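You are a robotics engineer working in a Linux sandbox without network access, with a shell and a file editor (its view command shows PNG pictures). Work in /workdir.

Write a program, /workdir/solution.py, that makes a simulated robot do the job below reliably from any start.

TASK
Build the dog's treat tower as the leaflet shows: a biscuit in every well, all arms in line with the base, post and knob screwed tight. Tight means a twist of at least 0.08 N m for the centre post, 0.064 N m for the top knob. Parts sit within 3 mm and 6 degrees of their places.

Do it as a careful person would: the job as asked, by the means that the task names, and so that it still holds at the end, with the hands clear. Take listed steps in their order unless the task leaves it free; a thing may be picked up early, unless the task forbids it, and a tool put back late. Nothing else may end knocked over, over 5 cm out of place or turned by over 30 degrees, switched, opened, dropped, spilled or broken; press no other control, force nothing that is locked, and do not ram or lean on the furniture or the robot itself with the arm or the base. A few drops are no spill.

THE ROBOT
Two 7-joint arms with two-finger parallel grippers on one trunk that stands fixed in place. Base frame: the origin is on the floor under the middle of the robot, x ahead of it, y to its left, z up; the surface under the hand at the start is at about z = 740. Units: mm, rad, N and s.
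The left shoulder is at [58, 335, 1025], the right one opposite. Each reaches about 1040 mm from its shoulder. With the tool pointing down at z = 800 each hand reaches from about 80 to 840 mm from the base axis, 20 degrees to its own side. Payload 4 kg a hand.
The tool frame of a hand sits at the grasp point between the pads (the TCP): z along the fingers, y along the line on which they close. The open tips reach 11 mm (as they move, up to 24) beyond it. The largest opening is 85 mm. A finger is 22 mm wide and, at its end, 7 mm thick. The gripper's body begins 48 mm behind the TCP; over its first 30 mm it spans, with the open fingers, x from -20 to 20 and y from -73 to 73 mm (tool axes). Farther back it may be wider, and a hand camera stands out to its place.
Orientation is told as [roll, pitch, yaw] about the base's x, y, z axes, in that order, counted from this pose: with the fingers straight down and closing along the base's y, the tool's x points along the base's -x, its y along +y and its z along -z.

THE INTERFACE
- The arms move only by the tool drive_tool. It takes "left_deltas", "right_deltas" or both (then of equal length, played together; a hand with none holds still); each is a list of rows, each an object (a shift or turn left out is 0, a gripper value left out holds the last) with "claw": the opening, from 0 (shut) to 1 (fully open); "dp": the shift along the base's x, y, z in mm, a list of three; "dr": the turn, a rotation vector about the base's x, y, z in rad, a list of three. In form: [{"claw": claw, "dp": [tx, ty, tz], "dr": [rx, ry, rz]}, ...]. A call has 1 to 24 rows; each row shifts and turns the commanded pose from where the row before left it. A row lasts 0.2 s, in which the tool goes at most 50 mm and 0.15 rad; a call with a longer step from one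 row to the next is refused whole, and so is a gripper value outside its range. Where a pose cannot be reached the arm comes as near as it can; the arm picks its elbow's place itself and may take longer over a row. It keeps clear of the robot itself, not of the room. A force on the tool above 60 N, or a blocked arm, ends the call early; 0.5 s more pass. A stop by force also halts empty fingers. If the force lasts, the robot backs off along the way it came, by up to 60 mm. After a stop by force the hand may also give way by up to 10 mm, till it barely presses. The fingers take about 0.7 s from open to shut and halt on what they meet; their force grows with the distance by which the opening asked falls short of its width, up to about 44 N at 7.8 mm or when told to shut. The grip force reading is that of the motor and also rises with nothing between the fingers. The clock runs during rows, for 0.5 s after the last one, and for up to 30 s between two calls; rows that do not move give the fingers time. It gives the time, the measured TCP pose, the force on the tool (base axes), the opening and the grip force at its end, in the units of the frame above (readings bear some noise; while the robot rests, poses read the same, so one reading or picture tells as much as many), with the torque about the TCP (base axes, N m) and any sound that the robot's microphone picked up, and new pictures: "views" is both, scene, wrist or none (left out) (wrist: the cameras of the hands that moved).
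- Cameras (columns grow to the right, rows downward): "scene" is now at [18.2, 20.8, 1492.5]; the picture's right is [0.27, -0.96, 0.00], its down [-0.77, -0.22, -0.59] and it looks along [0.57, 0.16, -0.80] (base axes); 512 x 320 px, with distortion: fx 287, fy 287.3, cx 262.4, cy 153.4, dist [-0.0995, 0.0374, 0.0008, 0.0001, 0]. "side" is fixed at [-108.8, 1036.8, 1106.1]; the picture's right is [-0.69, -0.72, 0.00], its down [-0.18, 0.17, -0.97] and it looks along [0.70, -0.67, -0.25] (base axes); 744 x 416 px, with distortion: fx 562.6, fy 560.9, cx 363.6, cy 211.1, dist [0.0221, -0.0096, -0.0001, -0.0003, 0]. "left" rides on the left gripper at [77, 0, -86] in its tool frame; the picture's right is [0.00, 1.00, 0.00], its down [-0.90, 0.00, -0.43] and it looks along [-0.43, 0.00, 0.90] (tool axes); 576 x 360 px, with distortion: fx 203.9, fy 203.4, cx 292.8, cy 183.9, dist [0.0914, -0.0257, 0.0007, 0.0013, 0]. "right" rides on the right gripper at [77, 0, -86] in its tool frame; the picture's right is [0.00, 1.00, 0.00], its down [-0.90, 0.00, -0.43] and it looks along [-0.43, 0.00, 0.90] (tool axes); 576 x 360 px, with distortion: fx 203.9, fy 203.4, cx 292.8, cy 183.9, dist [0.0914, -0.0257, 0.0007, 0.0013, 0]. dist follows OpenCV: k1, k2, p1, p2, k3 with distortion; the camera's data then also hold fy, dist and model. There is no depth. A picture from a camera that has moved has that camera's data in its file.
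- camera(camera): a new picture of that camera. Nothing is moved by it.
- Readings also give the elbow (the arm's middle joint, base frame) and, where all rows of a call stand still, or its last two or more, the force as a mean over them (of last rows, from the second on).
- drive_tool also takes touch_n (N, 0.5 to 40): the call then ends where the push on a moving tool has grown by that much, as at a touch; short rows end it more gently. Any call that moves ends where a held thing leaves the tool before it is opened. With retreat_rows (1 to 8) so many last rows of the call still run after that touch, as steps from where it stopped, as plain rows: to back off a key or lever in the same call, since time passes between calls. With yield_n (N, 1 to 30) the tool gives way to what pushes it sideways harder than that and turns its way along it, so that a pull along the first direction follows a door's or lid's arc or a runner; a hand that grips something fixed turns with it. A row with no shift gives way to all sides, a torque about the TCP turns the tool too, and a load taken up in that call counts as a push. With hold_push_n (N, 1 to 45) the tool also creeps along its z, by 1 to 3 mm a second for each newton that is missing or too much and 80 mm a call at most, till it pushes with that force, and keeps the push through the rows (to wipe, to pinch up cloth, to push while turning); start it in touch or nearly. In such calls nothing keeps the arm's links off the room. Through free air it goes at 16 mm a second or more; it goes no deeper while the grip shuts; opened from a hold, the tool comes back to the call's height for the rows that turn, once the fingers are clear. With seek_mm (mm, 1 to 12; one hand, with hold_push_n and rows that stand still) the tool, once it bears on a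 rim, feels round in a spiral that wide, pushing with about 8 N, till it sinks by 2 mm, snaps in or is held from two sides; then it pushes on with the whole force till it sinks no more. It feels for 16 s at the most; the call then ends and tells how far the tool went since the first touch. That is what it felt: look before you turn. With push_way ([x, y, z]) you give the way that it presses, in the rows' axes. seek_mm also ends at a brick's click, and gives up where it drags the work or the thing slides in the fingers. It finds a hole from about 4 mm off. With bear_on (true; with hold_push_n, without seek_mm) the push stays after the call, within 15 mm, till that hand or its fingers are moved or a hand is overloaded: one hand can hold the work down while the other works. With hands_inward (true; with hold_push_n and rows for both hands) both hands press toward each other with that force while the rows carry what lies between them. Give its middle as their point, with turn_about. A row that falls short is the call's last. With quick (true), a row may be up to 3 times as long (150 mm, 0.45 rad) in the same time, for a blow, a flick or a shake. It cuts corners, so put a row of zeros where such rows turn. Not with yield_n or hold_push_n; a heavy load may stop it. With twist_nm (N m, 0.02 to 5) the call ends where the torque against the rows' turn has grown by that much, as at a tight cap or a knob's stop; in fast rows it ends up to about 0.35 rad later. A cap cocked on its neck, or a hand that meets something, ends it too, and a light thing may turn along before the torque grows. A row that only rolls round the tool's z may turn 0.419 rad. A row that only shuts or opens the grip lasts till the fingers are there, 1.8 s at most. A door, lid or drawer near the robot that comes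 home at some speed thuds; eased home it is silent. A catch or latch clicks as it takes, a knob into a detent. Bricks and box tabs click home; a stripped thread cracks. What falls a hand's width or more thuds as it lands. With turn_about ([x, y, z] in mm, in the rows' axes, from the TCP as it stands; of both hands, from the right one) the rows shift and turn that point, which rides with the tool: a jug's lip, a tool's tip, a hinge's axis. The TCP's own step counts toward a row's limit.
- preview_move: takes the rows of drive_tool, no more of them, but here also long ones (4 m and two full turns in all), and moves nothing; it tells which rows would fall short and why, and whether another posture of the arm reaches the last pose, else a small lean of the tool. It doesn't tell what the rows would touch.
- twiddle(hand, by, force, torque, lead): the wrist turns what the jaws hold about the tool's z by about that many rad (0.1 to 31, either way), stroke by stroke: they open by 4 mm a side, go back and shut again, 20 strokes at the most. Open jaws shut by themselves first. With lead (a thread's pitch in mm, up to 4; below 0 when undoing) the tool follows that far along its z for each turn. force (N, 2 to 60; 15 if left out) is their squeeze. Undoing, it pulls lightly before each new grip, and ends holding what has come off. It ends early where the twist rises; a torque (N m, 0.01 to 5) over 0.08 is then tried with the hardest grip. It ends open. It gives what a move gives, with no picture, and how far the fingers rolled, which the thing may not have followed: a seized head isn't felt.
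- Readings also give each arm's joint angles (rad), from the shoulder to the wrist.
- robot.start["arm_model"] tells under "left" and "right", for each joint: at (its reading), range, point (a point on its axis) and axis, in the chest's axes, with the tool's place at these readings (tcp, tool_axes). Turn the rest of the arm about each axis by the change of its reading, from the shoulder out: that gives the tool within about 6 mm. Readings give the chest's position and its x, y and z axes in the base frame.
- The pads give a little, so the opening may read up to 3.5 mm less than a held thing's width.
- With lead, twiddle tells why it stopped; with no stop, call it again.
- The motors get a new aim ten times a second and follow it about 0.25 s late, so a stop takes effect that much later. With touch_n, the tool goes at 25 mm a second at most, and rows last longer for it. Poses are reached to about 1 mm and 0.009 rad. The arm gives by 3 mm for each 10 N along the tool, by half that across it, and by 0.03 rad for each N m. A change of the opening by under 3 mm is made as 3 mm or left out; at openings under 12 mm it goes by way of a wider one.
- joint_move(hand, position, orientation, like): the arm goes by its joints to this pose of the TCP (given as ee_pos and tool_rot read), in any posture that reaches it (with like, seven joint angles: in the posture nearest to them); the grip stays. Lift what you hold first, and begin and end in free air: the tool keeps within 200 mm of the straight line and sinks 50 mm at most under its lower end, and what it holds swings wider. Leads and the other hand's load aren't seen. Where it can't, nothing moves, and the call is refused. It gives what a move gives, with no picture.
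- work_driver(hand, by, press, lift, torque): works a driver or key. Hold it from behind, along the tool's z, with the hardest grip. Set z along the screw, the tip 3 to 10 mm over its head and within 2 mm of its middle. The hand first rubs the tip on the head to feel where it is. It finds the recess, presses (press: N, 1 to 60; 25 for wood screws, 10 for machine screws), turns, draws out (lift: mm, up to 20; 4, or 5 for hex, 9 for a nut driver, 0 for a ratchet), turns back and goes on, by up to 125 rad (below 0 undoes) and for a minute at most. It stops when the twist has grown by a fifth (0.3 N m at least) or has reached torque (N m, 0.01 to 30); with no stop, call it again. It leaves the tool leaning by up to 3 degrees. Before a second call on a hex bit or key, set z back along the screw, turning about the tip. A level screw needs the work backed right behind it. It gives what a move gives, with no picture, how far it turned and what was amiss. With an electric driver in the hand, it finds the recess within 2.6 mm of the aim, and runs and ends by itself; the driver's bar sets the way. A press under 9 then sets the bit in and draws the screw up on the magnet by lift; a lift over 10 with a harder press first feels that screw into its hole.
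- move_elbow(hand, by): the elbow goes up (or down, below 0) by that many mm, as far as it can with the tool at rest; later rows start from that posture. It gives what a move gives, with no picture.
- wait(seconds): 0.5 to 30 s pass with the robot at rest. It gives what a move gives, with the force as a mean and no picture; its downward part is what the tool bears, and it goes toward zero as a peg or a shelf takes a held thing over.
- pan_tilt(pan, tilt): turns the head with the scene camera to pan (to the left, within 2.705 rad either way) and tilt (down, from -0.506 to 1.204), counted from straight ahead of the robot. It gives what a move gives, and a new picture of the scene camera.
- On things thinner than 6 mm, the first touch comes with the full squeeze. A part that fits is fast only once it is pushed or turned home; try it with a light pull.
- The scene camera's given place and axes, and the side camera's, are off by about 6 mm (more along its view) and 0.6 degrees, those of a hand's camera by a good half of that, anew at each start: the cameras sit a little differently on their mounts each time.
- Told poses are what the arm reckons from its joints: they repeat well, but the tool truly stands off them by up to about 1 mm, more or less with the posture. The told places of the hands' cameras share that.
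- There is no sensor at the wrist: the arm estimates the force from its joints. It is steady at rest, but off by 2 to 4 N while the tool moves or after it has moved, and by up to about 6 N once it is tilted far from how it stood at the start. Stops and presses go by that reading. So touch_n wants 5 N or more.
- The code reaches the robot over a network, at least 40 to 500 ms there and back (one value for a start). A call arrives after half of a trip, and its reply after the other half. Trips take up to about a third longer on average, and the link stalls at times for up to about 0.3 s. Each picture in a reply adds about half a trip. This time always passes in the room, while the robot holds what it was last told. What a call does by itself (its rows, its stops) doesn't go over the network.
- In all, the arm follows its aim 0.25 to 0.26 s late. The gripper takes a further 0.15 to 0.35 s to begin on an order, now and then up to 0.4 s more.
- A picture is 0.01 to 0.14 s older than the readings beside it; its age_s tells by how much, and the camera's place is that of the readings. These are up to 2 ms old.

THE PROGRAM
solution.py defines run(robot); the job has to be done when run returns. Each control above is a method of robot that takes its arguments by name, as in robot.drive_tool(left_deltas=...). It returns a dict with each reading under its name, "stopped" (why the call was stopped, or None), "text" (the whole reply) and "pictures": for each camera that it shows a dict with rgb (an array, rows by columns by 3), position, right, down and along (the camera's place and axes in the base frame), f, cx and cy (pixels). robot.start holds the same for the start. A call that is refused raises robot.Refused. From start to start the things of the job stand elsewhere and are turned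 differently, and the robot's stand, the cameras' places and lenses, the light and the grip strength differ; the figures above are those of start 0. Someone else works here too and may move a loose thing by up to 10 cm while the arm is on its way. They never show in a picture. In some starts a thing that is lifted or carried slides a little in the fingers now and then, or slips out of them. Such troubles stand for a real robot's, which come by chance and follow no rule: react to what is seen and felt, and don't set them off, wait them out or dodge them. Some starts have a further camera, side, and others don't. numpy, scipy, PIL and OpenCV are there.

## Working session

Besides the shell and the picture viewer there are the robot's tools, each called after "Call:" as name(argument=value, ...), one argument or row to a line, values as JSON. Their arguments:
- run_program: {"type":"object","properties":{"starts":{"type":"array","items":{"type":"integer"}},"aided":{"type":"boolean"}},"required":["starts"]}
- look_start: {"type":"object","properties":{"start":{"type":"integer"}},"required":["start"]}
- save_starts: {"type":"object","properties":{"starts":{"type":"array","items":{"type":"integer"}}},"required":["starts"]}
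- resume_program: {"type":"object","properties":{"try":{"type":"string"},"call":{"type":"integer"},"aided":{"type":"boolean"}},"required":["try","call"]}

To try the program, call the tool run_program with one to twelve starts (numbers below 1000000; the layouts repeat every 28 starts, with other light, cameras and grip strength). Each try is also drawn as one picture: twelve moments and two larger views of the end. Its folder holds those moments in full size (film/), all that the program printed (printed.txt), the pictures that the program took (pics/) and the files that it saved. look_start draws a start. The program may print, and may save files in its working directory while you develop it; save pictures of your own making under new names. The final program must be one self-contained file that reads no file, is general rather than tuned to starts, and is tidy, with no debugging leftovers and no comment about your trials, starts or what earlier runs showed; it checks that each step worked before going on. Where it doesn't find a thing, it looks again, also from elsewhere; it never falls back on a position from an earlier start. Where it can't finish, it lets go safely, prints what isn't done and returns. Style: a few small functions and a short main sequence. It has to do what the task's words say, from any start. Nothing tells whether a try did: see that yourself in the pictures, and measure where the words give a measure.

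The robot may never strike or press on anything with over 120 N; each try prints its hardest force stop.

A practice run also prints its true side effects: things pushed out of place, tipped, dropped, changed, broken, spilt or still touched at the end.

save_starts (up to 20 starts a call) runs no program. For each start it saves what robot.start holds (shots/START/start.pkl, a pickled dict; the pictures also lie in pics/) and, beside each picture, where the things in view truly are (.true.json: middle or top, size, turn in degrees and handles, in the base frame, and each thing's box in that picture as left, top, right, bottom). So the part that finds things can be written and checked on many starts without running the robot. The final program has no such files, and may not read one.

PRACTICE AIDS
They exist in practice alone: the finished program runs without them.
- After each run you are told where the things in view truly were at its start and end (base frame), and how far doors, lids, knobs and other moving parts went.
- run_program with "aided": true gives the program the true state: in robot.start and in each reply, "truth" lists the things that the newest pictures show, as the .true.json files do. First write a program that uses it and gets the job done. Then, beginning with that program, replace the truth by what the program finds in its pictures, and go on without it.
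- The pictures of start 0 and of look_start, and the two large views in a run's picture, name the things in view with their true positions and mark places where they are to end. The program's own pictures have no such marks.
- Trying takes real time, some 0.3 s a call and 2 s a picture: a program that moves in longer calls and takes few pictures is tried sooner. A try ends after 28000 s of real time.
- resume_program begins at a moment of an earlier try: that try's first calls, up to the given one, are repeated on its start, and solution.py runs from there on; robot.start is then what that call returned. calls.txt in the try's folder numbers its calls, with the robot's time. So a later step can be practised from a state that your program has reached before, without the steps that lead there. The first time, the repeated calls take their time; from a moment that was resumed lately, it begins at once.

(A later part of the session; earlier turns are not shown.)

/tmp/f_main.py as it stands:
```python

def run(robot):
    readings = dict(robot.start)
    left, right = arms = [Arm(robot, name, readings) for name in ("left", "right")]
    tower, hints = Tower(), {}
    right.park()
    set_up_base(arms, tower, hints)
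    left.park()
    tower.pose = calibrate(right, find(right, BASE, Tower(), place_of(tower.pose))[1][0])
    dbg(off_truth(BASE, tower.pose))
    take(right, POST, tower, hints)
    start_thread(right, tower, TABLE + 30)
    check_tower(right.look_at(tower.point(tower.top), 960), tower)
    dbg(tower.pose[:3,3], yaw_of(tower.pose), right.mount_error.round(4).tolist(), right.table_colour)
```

```bash
cd /workdir && cat src/c_arm.py src/d_pick.py
```

```text
# ---------------------------------------------------------------- moving

TRAVEL = 920.0          # TCP height at which a hand and its load clear all parts
WRIST = 309.4           # from the TCP back to the wrist
STRETCH = 720.0         # from the shoulder to the wrist at most
ROLL = 2.6              # how far the last joint may turn either way


class Arm:
    def __init__(self, robot, name, readings):
        self.robot, self.name, self.readings = robot, name, readings
        self.side = 1 if name == "left" else -1
        self.shoulder = np.array(readings["chest position"]) + [58, 335 * self.side, 0]
        self.offset = np.zeros(3)       # from the TCP that the readings tell to the one that the camera tells
        self.mount_error = np.eye(4)
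        self.table_colour = None
        self.load = None                # the part in the fingers
        self.hold = None                # its pose in the tool frame
        self.origin = None              # the place, yaw and tilt at which it was taken

    def reading(self, key):
        return np.array(self.readings[f"{self.name}_{key}"], float)

    @property
    def place(self):
        return self.reading("ee_pos") + self.offset

    @property
    def tilt(self):
        return self.reading("tool_rot")[1]

    @property
    def yaw(self):
        """The tool's yaw, counted through whole turns by the last joint."""
        rough = self.outward(self.place) - self.side * self.reading("joint angles")[6]
        return rough + wrap(self.reading("tool_rot")[2] - rough)

    @property
    def pose(self):
        return tool_pose(self.place, self.yaw, self.tilt, self.reading("tool_rot")[0])

    def outward(self, point):
        """The yaw that has the camera on the far side and the last joint in its middle."""
        return np.arctan2(point[1] - self.shoulder[1], point[0] - self.shoulder[0]) + self.side * np.pi

    def nearest_yaw(self, point, yaw, period=2 * np.pi):
        return self.outward(point) + wrap(yaw - self.outward(point), period)

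    def reaches(self, place, yaw, tilt):
        wrist = transform(tool_pose(place, yaw, tilt), -WRIST * UP)
        return np.linalg.norm(wrist - self.shoulder) < STRETCH and abs(yaw - self.outward(place)) < ROLL + 0.1

    def within_reach(self, place, yaw, tilt):
        """The place, drawn toward the shoulder as far as needed."""
        inward = at_height(self.shoulder - place, 0) / gap(self.shoulder, place)
        return next((place + inward * d for d in range(0, 400, 5) if self.reaches(place + inward * d, yaw, tilt)), place)

    def drive(self, rows, **options):
        """Plays the rows; tells whether something stopped them."""
        for first in range(0, len(rows), 24):
            self.readings.update(self.robot.drive_tool(**{f"{self.name}_deltas": rows[first:first + 24]}, **options))
            if self.readings["stopped"]:
                dbg('stop', self.readings["stopped"][:90], self.place.round(1), self.reading('wrist_force'), self.reading('grip_width')) if 'touch_n' not in options else 0  # DBG
                break
        if self.load and self.reading("grip_width") < self.load.width - (2.2 if self.load is BISCUIT else 7):
            name, self.load = self.load.name, None
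            raise Failed(f"the {name} has left the fingers")
        return bool(self.readings["stopped"])

    def rows_to(self, place, yaw, tilt, step):
        shift, turn = place - self.place, np.array([yaw - self.yaw, tilt - self.tilt])
        count = int(np.ceil(max(1, np.linalg.norm(shift) / step, np.linalg.norm(turn) / 0.135)))
        poses = [self.pose] + [tool_pose(place, *([yaw, tilt] - turn * k / count)) for k in range(count - 1, -1, -1)]
        return [{"dp": (shift / count).tolist(), "dr": Rotation.from_matrix(b[:3, :3] @ a[:3, :3].T).as_rotvec().tolist()}
                for a, b in zip(poses, poses[1:])]

    def go(self, place, yaw=None, tilt=None, within=4.0, step=45):
        """A straight move through free air, corrected until it is within so many mm."""
        yaw, tilt = self.yaw if yaw is None else yaw, self.tilt if tilt is None else tilt
        for _ in range(3):
            self.drive(self.rows_to(place, yaw, tilt, step))
            if gap(self.place, place) < within and abs(self.place[2] - place[2]) < max(within, 1.5):
                return
        if np.linalg.norm(self.place - place) > 5:
            raise Failed(f"the {self.name} hand does not get to {np.round(place)}")

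    def lower(self, depth, step=5.0):
        """Goes straight down; tells whether it touched something on the way."""
        count = int(np.ceil(depth / step))
        return self.drive([{"dp": [0, 0, -depth / count]}] * count, touch_n=8)

    def rise(self):
        if self.place[2] < TRAVEL - 5:
            self.go(self.within_reach(at_height(self.place, TRAVEL), self.yaw, self.tilt))

    def travel(self, place, yaw, tilt, within=4.0):
        """Goes up, across and down to the place."""
        self.rise()
        if place[2] < TRAVEL:
            self.go(self.within_reach(at_height(place, TRAVEL), yaw, tilt), yaw, tilt)
        self.go(place, yaw, tilt, within)

    def park(self):
        place = self.shoulder + [340, 110 * self.side, -45]
        self.travel(place, self.outward(place), 0.35)

    def grip(self, opening):
        self.drive([{"claw": opening / 85}])

    def release(self, opening):
        self.load = None
        self.grip(opening)

    def look(self):
        picture = self.robot.camera(camera=self.name)["pictures"][self.name]
        view = View(picture, self.reading("grip_width"), self.mount_error, self.table_colour)
        self.table_colour = view.table_colour
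        self.offset = place_of(view.tool) - self.reading("ee_pos")
        return view

    def look_at(self, point, height=TRAVEL + 10, turn=0.0):
        """A picture with the tool at this height, pointing at the point."""
        yaw = self.outward(point) + turn
        for tilt in np.arange(0.35, 0.9, 0.05):
            place = at_height(point + unit(yaw) * (height - point[2]) * np.tan(tilt), height)
            if self.reaches(place, yaw, tilt):
                break
        self.travel(self.within_reach(place, yaw, tilt), yaw, tilt)
        return self.look()


# ---------------------------------------------------------------- finding and taking

SURVEY = [(620, 290, 0.0), (780, 300, 0.0), (500, 330, 0.0), (620, 0, 0.0), (640, 560, 0.0), (620, 250, 1.2),
          (620, 250, -1.2)]         # x, y toward the arm's own side, and turn of the hand


class Tower:
    """The base's pose and what has been put on it."""

    def __init__(self):
        self.pose, self.layers, self.has_post = None, [(BASE, 0.0)], False

    @property
    def top(self):
        part, z = self.layers[-1]
        return TABLE + z + part.height

    def point(self, z, arm=0, radius=0.0):
        return at_height(place_of(self.pose) + unit(yaw_of(self.pose) + arm * THIRD) * radius, z)

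    def parts(self):
        """The parts as they look in the base's frame."""
        layers = self.layers + [(POST._replace(shape=shaft(min(self.top - POST_HOME, 88))), POST_HOME - TABLE)] * self.has_post
        return [part._replace(shape=[piece + UP * z for piece in part.shape]) for part, z in layers]

    def obstacles(self):
        """Points on its tops."""
        points = [np.zeros((0, 3))]
        for part, z in self.layers + [(POST, POST_HOME - TABLE)] * self.has_post if self.pose is not None else []:
            grid = table_grid(place_of(self.pose), 112, 4.0, TABLE + z + part.height)
            points.append(grid[rim_distance(part, grid - place_of(self.pose), yaw_of(self.pose)) < 2])
        return np.vstack(points)


def find(arm, part, tower, hint=None):
    """A close picture of a loose part and the poses of all such parts in it."""
    def poses_in(view, centre, half):
        if tower.has_post:
            view.hide([piece for layer in tower.parts() for piece in layer.shape], tower.pose)
        return spot(view, part, centre, half)

    def hints():
        if hint is not None:
            yield hint
        for x, y, turn in SURVEY:
            point = np.array([x, y * arm.side, TABLE])
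            yield from map(place_of, poses_in(arm.look_at(point, 1030, turn), point, 440)[:2])

    arm.grip(85)
    for point in hints():
        view = arm.look_at(at_height(point, TABLE), TRAVEL + (50 if part.arm or part is POST else 10))
        poses = poses_in(view, point, 240)
        if poses:
            return view, poses
    raise Failed(f"no {part.name} is to be seen")


def calibrate(arm, pose):
    """Finds how the camera sits on the hand, by turning the hand over the base. Returns the base's pose."""
    centre = arm.within_reach(at_height(place_of(pose), TRAVEL + 15), arm.outward(place_of(pose)), 0)
    views = []
    for turn, drop in ((0.8, 0), (2.35, 55), (-0.8, 55), (-2.35, 0)):
        arm.go(centre - UP * drop, arm.outward(centre) + turn, 0, within=1)
        views.append(arm.look())
    found = fit(views, [BASE], pose, (8, 8, 0.5, 0, 0, 0.1), (3, 3, 4, 0.006, 0.006, 0.006))
    found = found._replace(mount=found.mount) if found.share > 0.75 else None
    dbg('calib', fit.last[0].round(3), found and found.share, 'rms', np.sqrt(np.average(np.minimum(fit.last[1]**2,1), weights=fit.last[2])).round(2))  # DBG
    if not found:
        raise Failed("the pictures of the base do not agree")
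    arm.mount_error = arm.mount_error @ found.mount
    return level_pose(at_height(place_of(found.pose), TABLE), yaw_of(found.pose))


def grasp_place(part, pose, yaw, tilt):
    """Where the TCP goes to take the part; a plate is taken by its arm that points along yaw."""
    tip = finger_reach(part.width)
    way = tool_pose(np.zeros(3), yaw, tilt)[:3, 2]
    if part is POST:
        return place_of(pose) + UP * 70 - way * 5
    spare = {BASE.name: 10, BISCUIT.name: 4, KNOB.name: 5}.get(part.name, 2)
    pads = place_of(pose) + unit(yaw) * {0: 0, BLUE.arm: 41, BASE.arm: 56}[part.arm]
    return at_height(pads - way * (tip - 8), pads[2] + spare + tip * np.cos(tilt) + 11 * np.sin(tilt))


def open_width(part):
    return min(85, part.width + (16 if part is BISCUIT else 22))


def clearance(place, yaw, tilt, opening, obstacles):
    """The least room between the hand and obstacles, given as points on their tops."""
    hand, room = transform(tool_pose(place, yaw, tilt), hand_points(opening)), 99.0
    for top in np.unique(obstacles[:, 2]):
        low = hand[hand[:, 2] < top + 6, :2]
        if len(low):
            room = min(room, cKDTree(obstacles[obstacles[:, 2] == top, :2]).query(low)[0].min())
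    return room


def obstacles_round(view, part, pose, others, tower):
    """What the hand has to miss when it takes this part."""
    centre = place_of(pose)
    if part is BISCUIT:
        points = np.vstack([np.zeros((0, 3))] + [rings((13, 13), centre=place_of(other)) for other in others])
    else:
        free = view.free.copy()
        view.hide([piece * [1.12, 1.12, 1] for piece in part.shape] if part is not POST else [rings((54, -4), (54, 102))], pose)
        points = clutter(view, centre, 160) + UP * 20
        view.free = free
    return np.vstack([points, tower.obstacles()])


def plan_grasp(arm, part, pose, obstacles, least_tilt=0.0):
    """The yaw and tilt that reach the part with room to spare, as upright as may be, and their cost."""
    centre, options = place_of(pose), []
    turns = yaw_of(pose) + THIRD * np.arange(3) if part.arm else arm.outward(centre) + np.arange(-1.6, 1.7, 0.2)
    for yaw in (arm.nearest_yaw(centre, turn) for turn in turns):
        for tilt in np.arange(0.35 if part.arm else least_tilt, 0.9, 0.05):
            place = grasp_place(part, pose, yaw, tilt)
            if arm.reaches(at_height(place, TRAVEL), yaw, tilt):
                room = clearance(place, yaw, tilt, open_width(part), obstacles)
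                options.append((tilt + 0.1 * abs(yaw - arm.outward(centre)) - 0.1 * min(room, 12), yaw, tilt, room))
                break
    if not options:
        raise Failed(f"the {part.name} is out of reach")
    dbg('grasp', part.name, centre.round(), np.round(min(options), 2))  # DBG
    return min(options)[:3]


def close_on(arm, part, pose, yaw, tilt):
    """Goes over the part, looks whether it is still there, goes down and shuts the fingers on it."""
    model = POST._replace(shape=shaft(24)) if part is POST else part
    pose = level_pose(place_of(pose), yaw)
    arm.grip(open_width(part))
    arm.travel(grasp_place(part, pose, yaw, tilt) + UP * (60 if part is POST else 40), yaw, tilt)
    found = fit([arm.look()], [model], pose, ON_TABLE if part.arm else (8, 8, 0, 0, 0, 0))
    dbg('hover', part.name, round(found.share, 2), (place_of(found.pose) - place_of(pose)).round(1), off_truth(part, found.pose), round(fit.last[0][12], 2))  # DBG
    if found.share < 0.45 or gap(place_of(found.pose), place_of(pose)) > 8:
        raise Failed(f"the {part.name} is not where it was")
    yaw = arm.nearest_yaw(place_of(pose), yaw_of(found.pose))
    place = grasp_place(part, found.pose, yaw, tilt)
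    arm.go(place + UP * (50 if part is POST else 28), yaw, tilt, within=0.7)
    if arm.lower(arm.place[2] - place[2]) and arm.place[2] > place[2] + 3:
        raise Failed(f"the fingers met something above the {part.name}")
    arm.grip(part.width - 3.5 if part is BISCUIT else 0)
    dbg('grip', arm.reading('grip_width'), arm.reading('grip_force'), (arm.place - place).round(1))  # DBG
    if not -(2.2 if part is BISCUIT else 5) < arm.reading("grip_width") - part.width < 3:
        raise Failed(f"the fingers have not got the {part.name}")
    arm.load, arm.hold, arm.origin = part, np.linalg.inv(arm.pose) @ found.pose, (arm.place, yaw, tilt)
    arm.hold[1, 3] = 0


def take(arm, part, tower, hints, least_tilt=0.0):
    """Finds such a part and lifts it. Of several, the one nearest to the tower is taken first."""
    view, poses = find(arm, part, tower, hints.get(part.name))
    if part is not BISCUIT:
        poses = poses[:1]
    plans = []
    for pose in sorted(poses, key=lambda pose: gap(place_of(pose), place_of(tower.pose)))[:3]:
        obstacles = obstacles_round(view, part, pose, [other for other in poses if other is not pose], tower)
        cost, yaw, tilt = plan_grasp(arm, part, pose, obstacles, least_tilt)
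        plans.append((cost + 0.1 * len(plans), yaw, tilt, pose))
    _, yaw, tilt, pose = min(plans, key=lambda plan: plan[0])
    hints[part.name] = np.mean([place_of(pose) for pose in poses], axis=0)
    close_on(arm, part, pose, yaw, tilt)
    arm.go(arm.place + UP * 35, step=15)
    arm.rise()


def plan_slide(arms, pose, blocked):
    """A free straight way for the base to a roomy place that both hands reach upright: its shift and turn."""
    centre, tree = place_of(pose), cKDTree(blocked[:, :2])
    spine = np.array([unit(k * THIRD) * r for k in range(3) for r in np.linspace(0, BASE.arm, 5)])

    def cost(shift, turn):
        poses = [level_pose(centre + shift * t, yaw_of(pose) + turn * t) for t in np.linspace(0.1, 1, 10)]
        room = tree.query([transform(each, spine)[:, :2] for each in poses])[0].min(axis=1) - BASE.width / 2
        if shift.any() and (room.min() < 10 or centre[0] + shift[0] < 490):
            return np.inf
        far = max(gap(centre + shift, arm.shoulder) for arm in arms)
        return max(far - 645, 0) + 2 * max(far - 695, 0) + 0.1 * np.linalg.norm(shift) + 15 * abs(turn) - 1.5 * min(room[-1], 40)

    moves = [(np.array([x, y, 0.0]), turn) for x in range(-280, 1, 20) for y in range(-160, 161, 20)
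             for turn in ((-0.5, -0.25, 0, 0.25, 0.5) if x or y else (0,))]
    return min(moves, key=lambda move: cost(*move))


def set_up_base(arms, tower, hints):
    """Finds the base and, if it stands too far off, slides it nearer."""
    arm = arms[0]
    hints[BASE.name] = place_of(tower.pose) if tower.pose is not None else np.array([620.0, 60.0, TABLE])
    tower.pose = find(arm, BASE, Tower(), hints[BASE.name])[1][0]
    tower.pose = calibrate(arm, tower.pose)
    centre = place_of(tower.pose)
    if max(gap(centre, each.shoulder) for each in arms) < 665:
        return
    view = arm.look_at(centre - [110, 0, 0], 1040)
    grid = table_grid(centre, 400, 5.0, TABLE + 10)
    blocked = grid[view.plan(view.mask("table"), grid) < 0.75]
    blocked = blocked[rim_distance(BASE, blocked - centre, yaw_of(tower.pose)) > 16]
    move = plan_slide(arms, tower.pose, blocked)
    dbg('slide', centre.round(), move)  # DBG
    if move[0].any():
        _, yaw, tilt = plan_grasp(arm, BASE, tower.pose, blocked + UP * 20)
        close_on(arm, BASE, tower.pose, yaw, tilt)
        goal = level_pose(place_of(arm.pose @ arm.hold) + move[0], arm.yaw + move[1])
        arm.go(place_for(arm, place_of(goal), arm.yaw + move[1], tilt), arm.yaw + move[1], tilt, step=10)
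        tower.pose = level_pose(at_height(place_of(arm.pose @ arm.hold), TABLE), yaw_of(arm.pose @ arm.hold))
        arm.release(85)
```

```bash
cd /workdir && cat src/e_build.py src/f_main.py src/z_dbg.py build.py dev/vis.py; ls runs
```

```text
# ---------------------------------------------------------------- building

POST_HOME = TABLE + 22          # height of the post's lower end when it is screwed home
PITCH = 1.25
CATCH = 3.0                     # a threaded part sinks by this much when it has found its place
FEELING = [(0, 0)] + [tuple(unit(a)[:2] * r) for r, n in ((1.5, 6), (3.0, 12)) for a in np.arange(n) * 2 * np.pi / n]


def place_for(arm, point, yaw, tilt):
    """Where the TCP goes to have the load's origin at the point."""
    return point - transform(tool_pose(np.zeros(3), yaw, tilt), place_of(arm.hold))


def levelling_tilt(arm):
    return np.arctan2(arm.hold[0, 2], -arm.hold[2, 2])


def check_load(arm, view):
    """Sees how the load sits in the fingers now, and hides it in the picture."""
    spread = (4, 1, 2, 0.004, 0.06, 0.02) if arm.load.arm else (2, 0.7, 1, 0, 0.02, 0)
    found = fit([view], [arm.load], view.tool @ arm.hold, spread)
    dbg('load', arm.load.name, round(found.share, 2), fit.last[0][[0, 1, 2, 3, 4, 5, 12]].round(2), off_truth(arm.load, found.pose))  # DBG
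    if found.share > 0.35:
        arm.hold = np.linalg.inv(view.tool) @ found.pose
    view.hide(arm.load.shape, view.tool @ arm.hold)


def check_tower(view, tower):
    """Brings the tower's pose up to date, also if it has moved; tells by how much it has turned."""
    top, z = next((part, z) for part, z in reversed(tower.layers) if part.arm)
    guesses = [tower.pose] + [pose for _, pose in search(view, top, place_of(tower.pose), 240, TABLE + z)[:1]]
    found = max((fit([view], tower.parts(), level_pose(at_height(place_of(pose), TABLE), yaw_of(pose)), ON_TABLE)
                 for pose in guesses), key=lambda each: each.points)
    turn = wrap(yaw_of(found.pose) - yaw_of(tower.pose), THIRD)
    dbg('tower', found.points, (place_of(found.pose) - place_of(tower.pose)).round(1)[:2], round(turn, 3), off_truth(BASE, found.pose))  # DBG
    if found.points < 55:
        raise Failed("the tower is not to be seen")
    tower.pose = level_pose(place_of(found.pose), yaw_of(tower.pose) + turn)
    return turn


def bring(arm, tower, yaw):
    """Carries the load up to the tower and looks at both."""
    tilt = levelling_tilt(arm)
    place = at_height(place_for(arm, tower.point(0), yaw, tilt) + unit(yaw) * (85 if arm.load.arm else 45), TRAVEL)
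    arm.travel(arm.within_reach(place, yaw, tilt), yaw, tilt)
    view = arm.look()
    check_load(arm, view)
    check_tower(view, tower)


def hover(arm, point, yaw, look=True):
    """Holds the load level, with its origin at the point and turned to yaw."""
    for looking in (True, False)[not look:]:
        tilt = levelling_tilt(arm)
        tool_yaw = yaw - yaw_of(tool_pose(np.zeros(3), 0, tilt) @ arm.hold)
        place = place_for(arm, point, tool_yaw, tilt)
        if gap(place, arm.place) > 20:
            arm.travel(place + UP * 8, tool_yaw, tilt)
        elif not looking:
            arm.go(place, tool_yaw, tilt, within=0.6)
        if looking:
            check_load(arm, arm.look())


def load_height(arm):
    return place_of(arm.pose @ arm.hold)[2]


def thread_on(arm, part, tower):
    """Lowers a plate or the ring over the post onto the top layer."""
    def heading():
        return arm.nearest_yaw(tower.point(0), yaw_of(tower.pose), THIRD) if part.arm else arm.outward(tower.point(0))

    bring(arm, tower, heading())
    for shift in FEELING[:9]:
        hover(arm, tower.point(POST_HOME + POST.height + 4) + [*shift, 0], heading())
        dbg('over', (place_of(arm.pose @ arm.hold) - tower.point(0))[:2].round(1))  # DBG
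        arm.lower(load_height(arm) - tower.top + 2)
        dbg('down', round(load_height(arm) - tower.top, 1), arm.reading('wrist_force'))  # DBG
        if load_height(arm) < tower.top + 4:
            arm.release(open_width(part) - 6)
            return
        arm.go(arm.place + UP * (POST_HOME + POST.height + 8 - load_height(arm)), step=15)
    raise Failed(f"the {part.name} does not go over the post")


def start_thread(arm, tower, entry):
    """Feels for the place where the load sinks into its thread, which begins at this height."""
    yaw = arm.outward(tower.point(0))
    bring(arm, tower, yaw)
    hover(arm, tower.point(entry + 7) + unit(yaw + np.pi / 2) * 11, yaw)
    if not arm.lower(16, step=3):
        raise Failed(f"nothing bears the {arm.load.name}")
    rim = load_height(arm)
    dbg('rim', round(rim - entry, 1))  # DBG
    for shift in FEELING:
        arm.go(arm.place + UP * (rim + 4 - load_height(arm)))
        hover(arm, tower.point(rim + 4) + [*shift, 0], yaw, look=False)
        over = (place_of(arm.pose @ arm.hold) - tower.point(0))[:2].round(1)  # DBG
        arm.lower(12, step=3)
        dbg('feel', over, round(load_height(arm) - rim, 1), arm.reading('wrist_force'))  # DBG
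        if -CATCH - 3 < load_height(arm) - rim < -CATCH + 1.2:
            arm.release(open_width(arm.load))
            return
    raise Failed(f"the {arm.load.name} does not find its thread")


def well_yaw(arm, tower, well):
    """The yaw that has the fingers close across the well's arm."""
    return arm.nearest_yaw(tower.point(0, well, BLUE.arm), yaw_of(tower.pose) + well * THIRD, np.pi)


def well_tilt(arm, tower, well):
    point = tower.point(tower.top + 50, well, BLUE.arm)
    return next((tilt for tilt in np.arange(0, 0.6, 0.05) if arm.reaches(point, well_yaw(arm, tower, well), tilt)), 0.6)


def fill_well(arm, tower, well):
    """Lowers the biscuit into the well as far as the fingers can go, and lets go."""
    bring(arm, tower, well_yaw(arm, tower, well))
    hover(arm, tower.point(tower.top + 8, well, BLUE.arm), well_yaw(arm, tower, well))
    depth = arm.place[2] - finger_reach(BISCUIT.width) * np.cos(arm.tilt) - 11 * abs(np.sin(arm.tilt)) - tower.top - 1.5
    goal = arm.place[2] - depth
    if arm.lower(depth, step=4) and arm.place[2] > goal + 2.5:
        raise Failed("the biscuit does not enter the well")
    arm.release(BISCUIT.width + 8)


def stroke(arm, part, axis, angle, press=0.0):
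    """Turns the part clockwise by the angle and opens again. Returns the torque that opening let go."""
    start = arm.outward(axis) + min(angle / 2, ROLL)
    count = int(np.ceil(abs(start - arm.yaw) / 0.4))
    if count > 2:
        arm.drive([{"dr": [0, 0, (start - arm.yaw) / count]}] * count)
    arm.go(axis, start, 0, within=0.6)
    arm.grip(0)
    if not -5 < arm.reading("grip_width") - part.width < 3:
        raise Failed(f"the fingers have not got the {part.name}")
    count = int(np.ceil(angle / (0.4 if angle > 1 else 0.15)))
    turn = {"dr": [0, 0, -angle / count], "dp": [0, 0, -angle / count * PITCH / (2 * np.pi)]}
    arm.drive([{"dp": [0, 0, -press]}] * bool(press) + [turn] * count)
    torque = arm.reading("wrist_torque")[2]
    arm.grip(part.width + 15)
    return torque - arm.reading("wrist_torque")[2]


def screw_tight(arm, tower, part, home, thread):
    """Screws the part down by the length of its thread, then in short strokes until the whole
    tower turns along with it or the pads slip, either of which takes more than a tight fit."""
    def axis(above_home):
        return tower.point(home + above_home + (72 if part is POST else 27))

    arm.grip(open_width(part))
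    arm.travel(axis(thread) + UP * 55, arm.outward(axis(0)) + ROLL, 0)
    check_tower(arm.look(), tower)
    left = thread / PITCH * 2 * np.pi - 0.3
    while left > 0:
        stroke(arm, part, axis(left * PITCH / (2 * np.pi)), min(left, 2 * ROLL), press=2)
        left -= 2 * ROLL
    for short in range(20):
        twist = stroke(arm, part, axis(0), 0.6, press=3 if part is POST and short % 2 == 0 else 0)
        turn = check_tower(arm.look(), tower)
        dbg('short', short, round(twist, 2), round(turn, 2), [(t['centre'], t['yaw']) for t in SPY.truth or [] if part.name in t['name']])  # DBG
        if (turn < -0.1 or twist > 0.1) and (short or part is KNOB):
            return
    raise Failed(f"the {part.name} does not come tight")


def look_aslant(arm, tower):
    """A picture of the tower from above and aside, which shows its lower layers too."""
    arm.grip(85)
    aside = unit(arm.outward(tower.point(0)) - arm.side * np.pi / 2) * 1.5 * (tower.top - TABLE)
    view = arm.look_at(tower.point(tower.top) + aside, tower.top + 170)
    check_tower(view, tower)
    return view


def seen_at(view, part, pose):
    """The part's pose if it is seen at or near this one."""
    found = fit([view], [part], pose, (5, 5, 0, 0, 0, 0.1 if part.arm else 0))
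    dbg('seen', part.name, round(found.share, 2), (place_of(found.pose) - place_of(pose)).round(1)[:2], round(np.degrees(yaw_of(found.pose) - yaw_of(pose)), 1), off_truth(part, found.pose))  # DBG
    return found.pose if found.share > 0.5 else None


def is_at(arm, tower, part, z, well=None):
    """Looks whether the part sits at this height on the tower's axis, or in the given well."""
    view = look_aslant(arm, tower)
    point = tower.point(z) if well is None else tower.point(z, well, BLUE.arm)
    pose = seen_at(view, POST._replace(shape=shaft(12)) if part is POST else part, level_pose(point, yaw_of(tower.pose)))
    return pose is not None and bool(gap(place_of(pose), point) < (3 if well is None else 7.5))


# ---------------------------------------------------------------- the job

class Job:
    def __init__(self, robot):
        readings = dict(robot.start)
        self.left, self.right = self.arms = [Arm(robot, name, readings) for name in ("left", "right")]
        self.troubles = (Failed, robot.Refused)
        self.tower, self.hints, self.busy = Tower(), {}, self.right

    def attempt(self, arm, what, step, tries=6):
        """Runs the step with the other arm parked, again after a trouble, until it tells that it is done."""
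        if self.busy is not arm:
            self.busy.park()
            self.busy = arm
        dbg('=====', what)  # DBG
        for _ in range(tries):
            try:
                if step() is not False:
                    return
            except self.troubles as trouble:
                print(f"{what}: {trouble}")
                if not arm.load:
                    arm.grip(min(85, arm.reading("grip_width") + 15))
                arm.rise()
        raise Failed(what)

    def add(self, arm, part, put, in_place, least_tilt=0.0):
        """Takes such a part and puts it on, until it is seen in its place."""
        tried = False

        def step():
            nonlocal tried
            if tried and not arm.load and in_place():
                return True
            tried = True
            if not arm.load:
                take(arm, part, self.tower, self.hints, least_tilt)
            put()
            return in_place()

        self.attempt(arm, f"putting on the {part.name}", step)

    def set_up(self):
        def calibrate_right():
            self.tower.pose = calibrate(self.right, find(self.right, BASE, Tower(), place_of(self.tower.pose))[1][0])

        self.attempt(self.left, "setting up the base", lambda: set_up_base(self.arms, self.tower, self.hints))
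        self.attempt(self.right, "measuring the base", calibrate_right)

    def screw_on(self, part, entry, home):
        arm, tower = self.right, self.tower
        self.add(arm, part, lambda: start_thread(arm, tower, entry), lambda: is_at(arm, tower, part, entry - CATCH))
        tower.has_post = True
        self.attempt(arm, f"tightening the {part.name}", lambda: screw_tight(arm, tower, part, home, entry - CATCH - home), 1)

    def stack(self, arm, part):
        tower = self.tower
        self.add(arm, part, lambda: thread_on(arm, part, tower), lambda: is_at(arm, tower, part, tower.top))
        tower.layers.append((part, tower.top - TABLE))

    def fill(self, well):
        arm, tower = self.right, self.tower
        self.add(arm, BISCUIT, lambda: fill_well(arm, tower, well),
                 lambda: is_at(arm, tower, BISCUIT, tower.top - 15, well), well_tilt(arm, tower, well))


def run(robot):
    job = Job(robot)
    try:
        job.set_up()
        job.screw_on(POST, TABLE + BASE.height, POST_HOME)
        for tier in (BLUE, YELLOW, RED):
            job.stack(job.left, tier)
            for well in range(3):
                job.fill(well)
        job.stack(job.right, COVER)
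        job.stack(job.right, RING)
        job.screw_on(KNOB, POST_HOME + POST.height, POST_HOME + POST.height - 10)
        print("The tower is built.")
    except job.troubles as trouble:
        print(f"Not done: {trouble}, and the steps after it.")
    job.busy.park()
    job.busy.look_at(job.tower.point(800), 1000); dbg([(t['name'][:8], t['centre'], t['yaw']) for t in SPY.truth or []])  # DBG

import pickle
class Spy:
    def __init__(s, robot): s.r=robot; s.truth=None; s.clock=0; s.n=0
    def __getattr__(s,k):
        a=getattr(s.r,k)
        if not callable(a) or k=='Refused': return a
        def f(**kw):
            r=a(**kw); s.n+=1
            if r.get('truth') is not None and r.get('pictures'): s.truth=r['truth']
            if 'clock' in r: s.clock=r['clock']
            return r
        return f
def dbg(*a):
    print(f'[{SPY.n} {SPY.clock:.0f}]',*[str(x).replace('  ',' ') for x in a])
def off_truth(part,pose):
    out=[]
    for t in SPY.truth or []:
        if part.name in t['name']:
            a=np.radians(t['yaw']+90); c=np.array([*t['centre'][:2],t['foot_top_z'][0]])
            if part.arm: c=c-unit(a)*(18 if 'base' in t['name'] else 16.5)
            out.append((gap(c,place_of(pose)),(place_of(pose)-c).round(1).tolist(),round(np.degrees(wrap(yaw_of(pose)-a,THIRD)),1) if part.arm else '',t['tilt']))
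    return 'T'+' '.join(map(str,min(out)[1:])) if out else ''
np.set_printoptions(suppress=True,linewidth=200)
main_run=run
def run(robot):
    global SPY
    SPY=Spy(robot); main_run(SPY)
import sys,glob
final=len(sys.argv)>1 and sys.argv[1]=='final'
src=''.join(open(f).read() for f in sorted(glob.glob('src/*.py')) if not(final and 'z_dbg' in f))
if final: src=''.join(l for l in src.splitlines(True) if '# DBG' not in l)
open('solution.py','w').write(src.rstrip()+'\n'); compile(src,'s','exec'); print(len(src.splitlines()),'lines')
import sys,json,glob,numpy as np,cv2,time
sys.path[:0]=['.','dev']
exec(open('src/a_parts.py').read()+open('src/b_vision.py').read())
from cam import load
from mont import mont
def draw(view,items,z=2):
    im=cv2.resize(view.rgb.astype(np.uint8)[:,:,::-1],None,fx=z,fy=z,interpolation=cv2.INTER_CUBIC)
    im=cv2.convertScaleAbs(im,alpha=1.3)
    cs,_=cv2.findContours(cv2.resize((view.free<.5).astype(np.uint8),None,fx=z,fy=z),cv2.RETR_LIST,cv2.CHAIN_APPROX_NONE); cv2.drawContours(im,cs,-1,(255,0,255),1)
    for part,pose in items:
        P,n,f,c=edges(view,part,pose,view.mask(part.colour),2)
        for u,ff,cc in zip(view.project(P),f,c):
            ok=cc>.3 and np.linalg.norm(u-ff)<1.3
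            cv2.circle(im,tuple(np.round((u+.5)*z-.5).astype(int).tolist()),0 if z<3 else 1,(255,255,0) if ok else (0,0,255),-1)
    return im
def classes(view):
    out=np.zeros(view.rgb.shape,np.uint8)
    for k,c in dict(table=(60,60,60),white=(255,255,255),wood=(30,60,120),biscuit=(140,190,240),orange=(0,120,255),yellow=(0,255,255),green=(0,200,0),blue=(255,0,0),red=(0,0,255)).items(): out[view.mask(k)>0]=c
    return out
def truth(s):
    T={}
    for f in glob.glob(f'shots/{s}/pics/*.true.json'):
        for t in json.load(open(f))['things']: T[t['name'],tuple(t['centre'])]=t
    out=[]
    for t in T.values():
        a=np.radians(t['yaw']+90); c=np.array([*t['centre'][:2],t['foot_top_z'][0]])
        if t['size'][0]>100: c=c-unit(a)*(18 if 'base' in t['name'] else 16.5)
        out.append((t['name'],c,a))
    return out
FLAT=(8,8,0,0,0,0.1)
003_start0
004_start0
005_start0
006_start0
007_start0
008_start0
009_start0
010_start9
011_start0
012_start0
013_start9
014_start9
015_start9
016_start9
017_start9
018_start9
```

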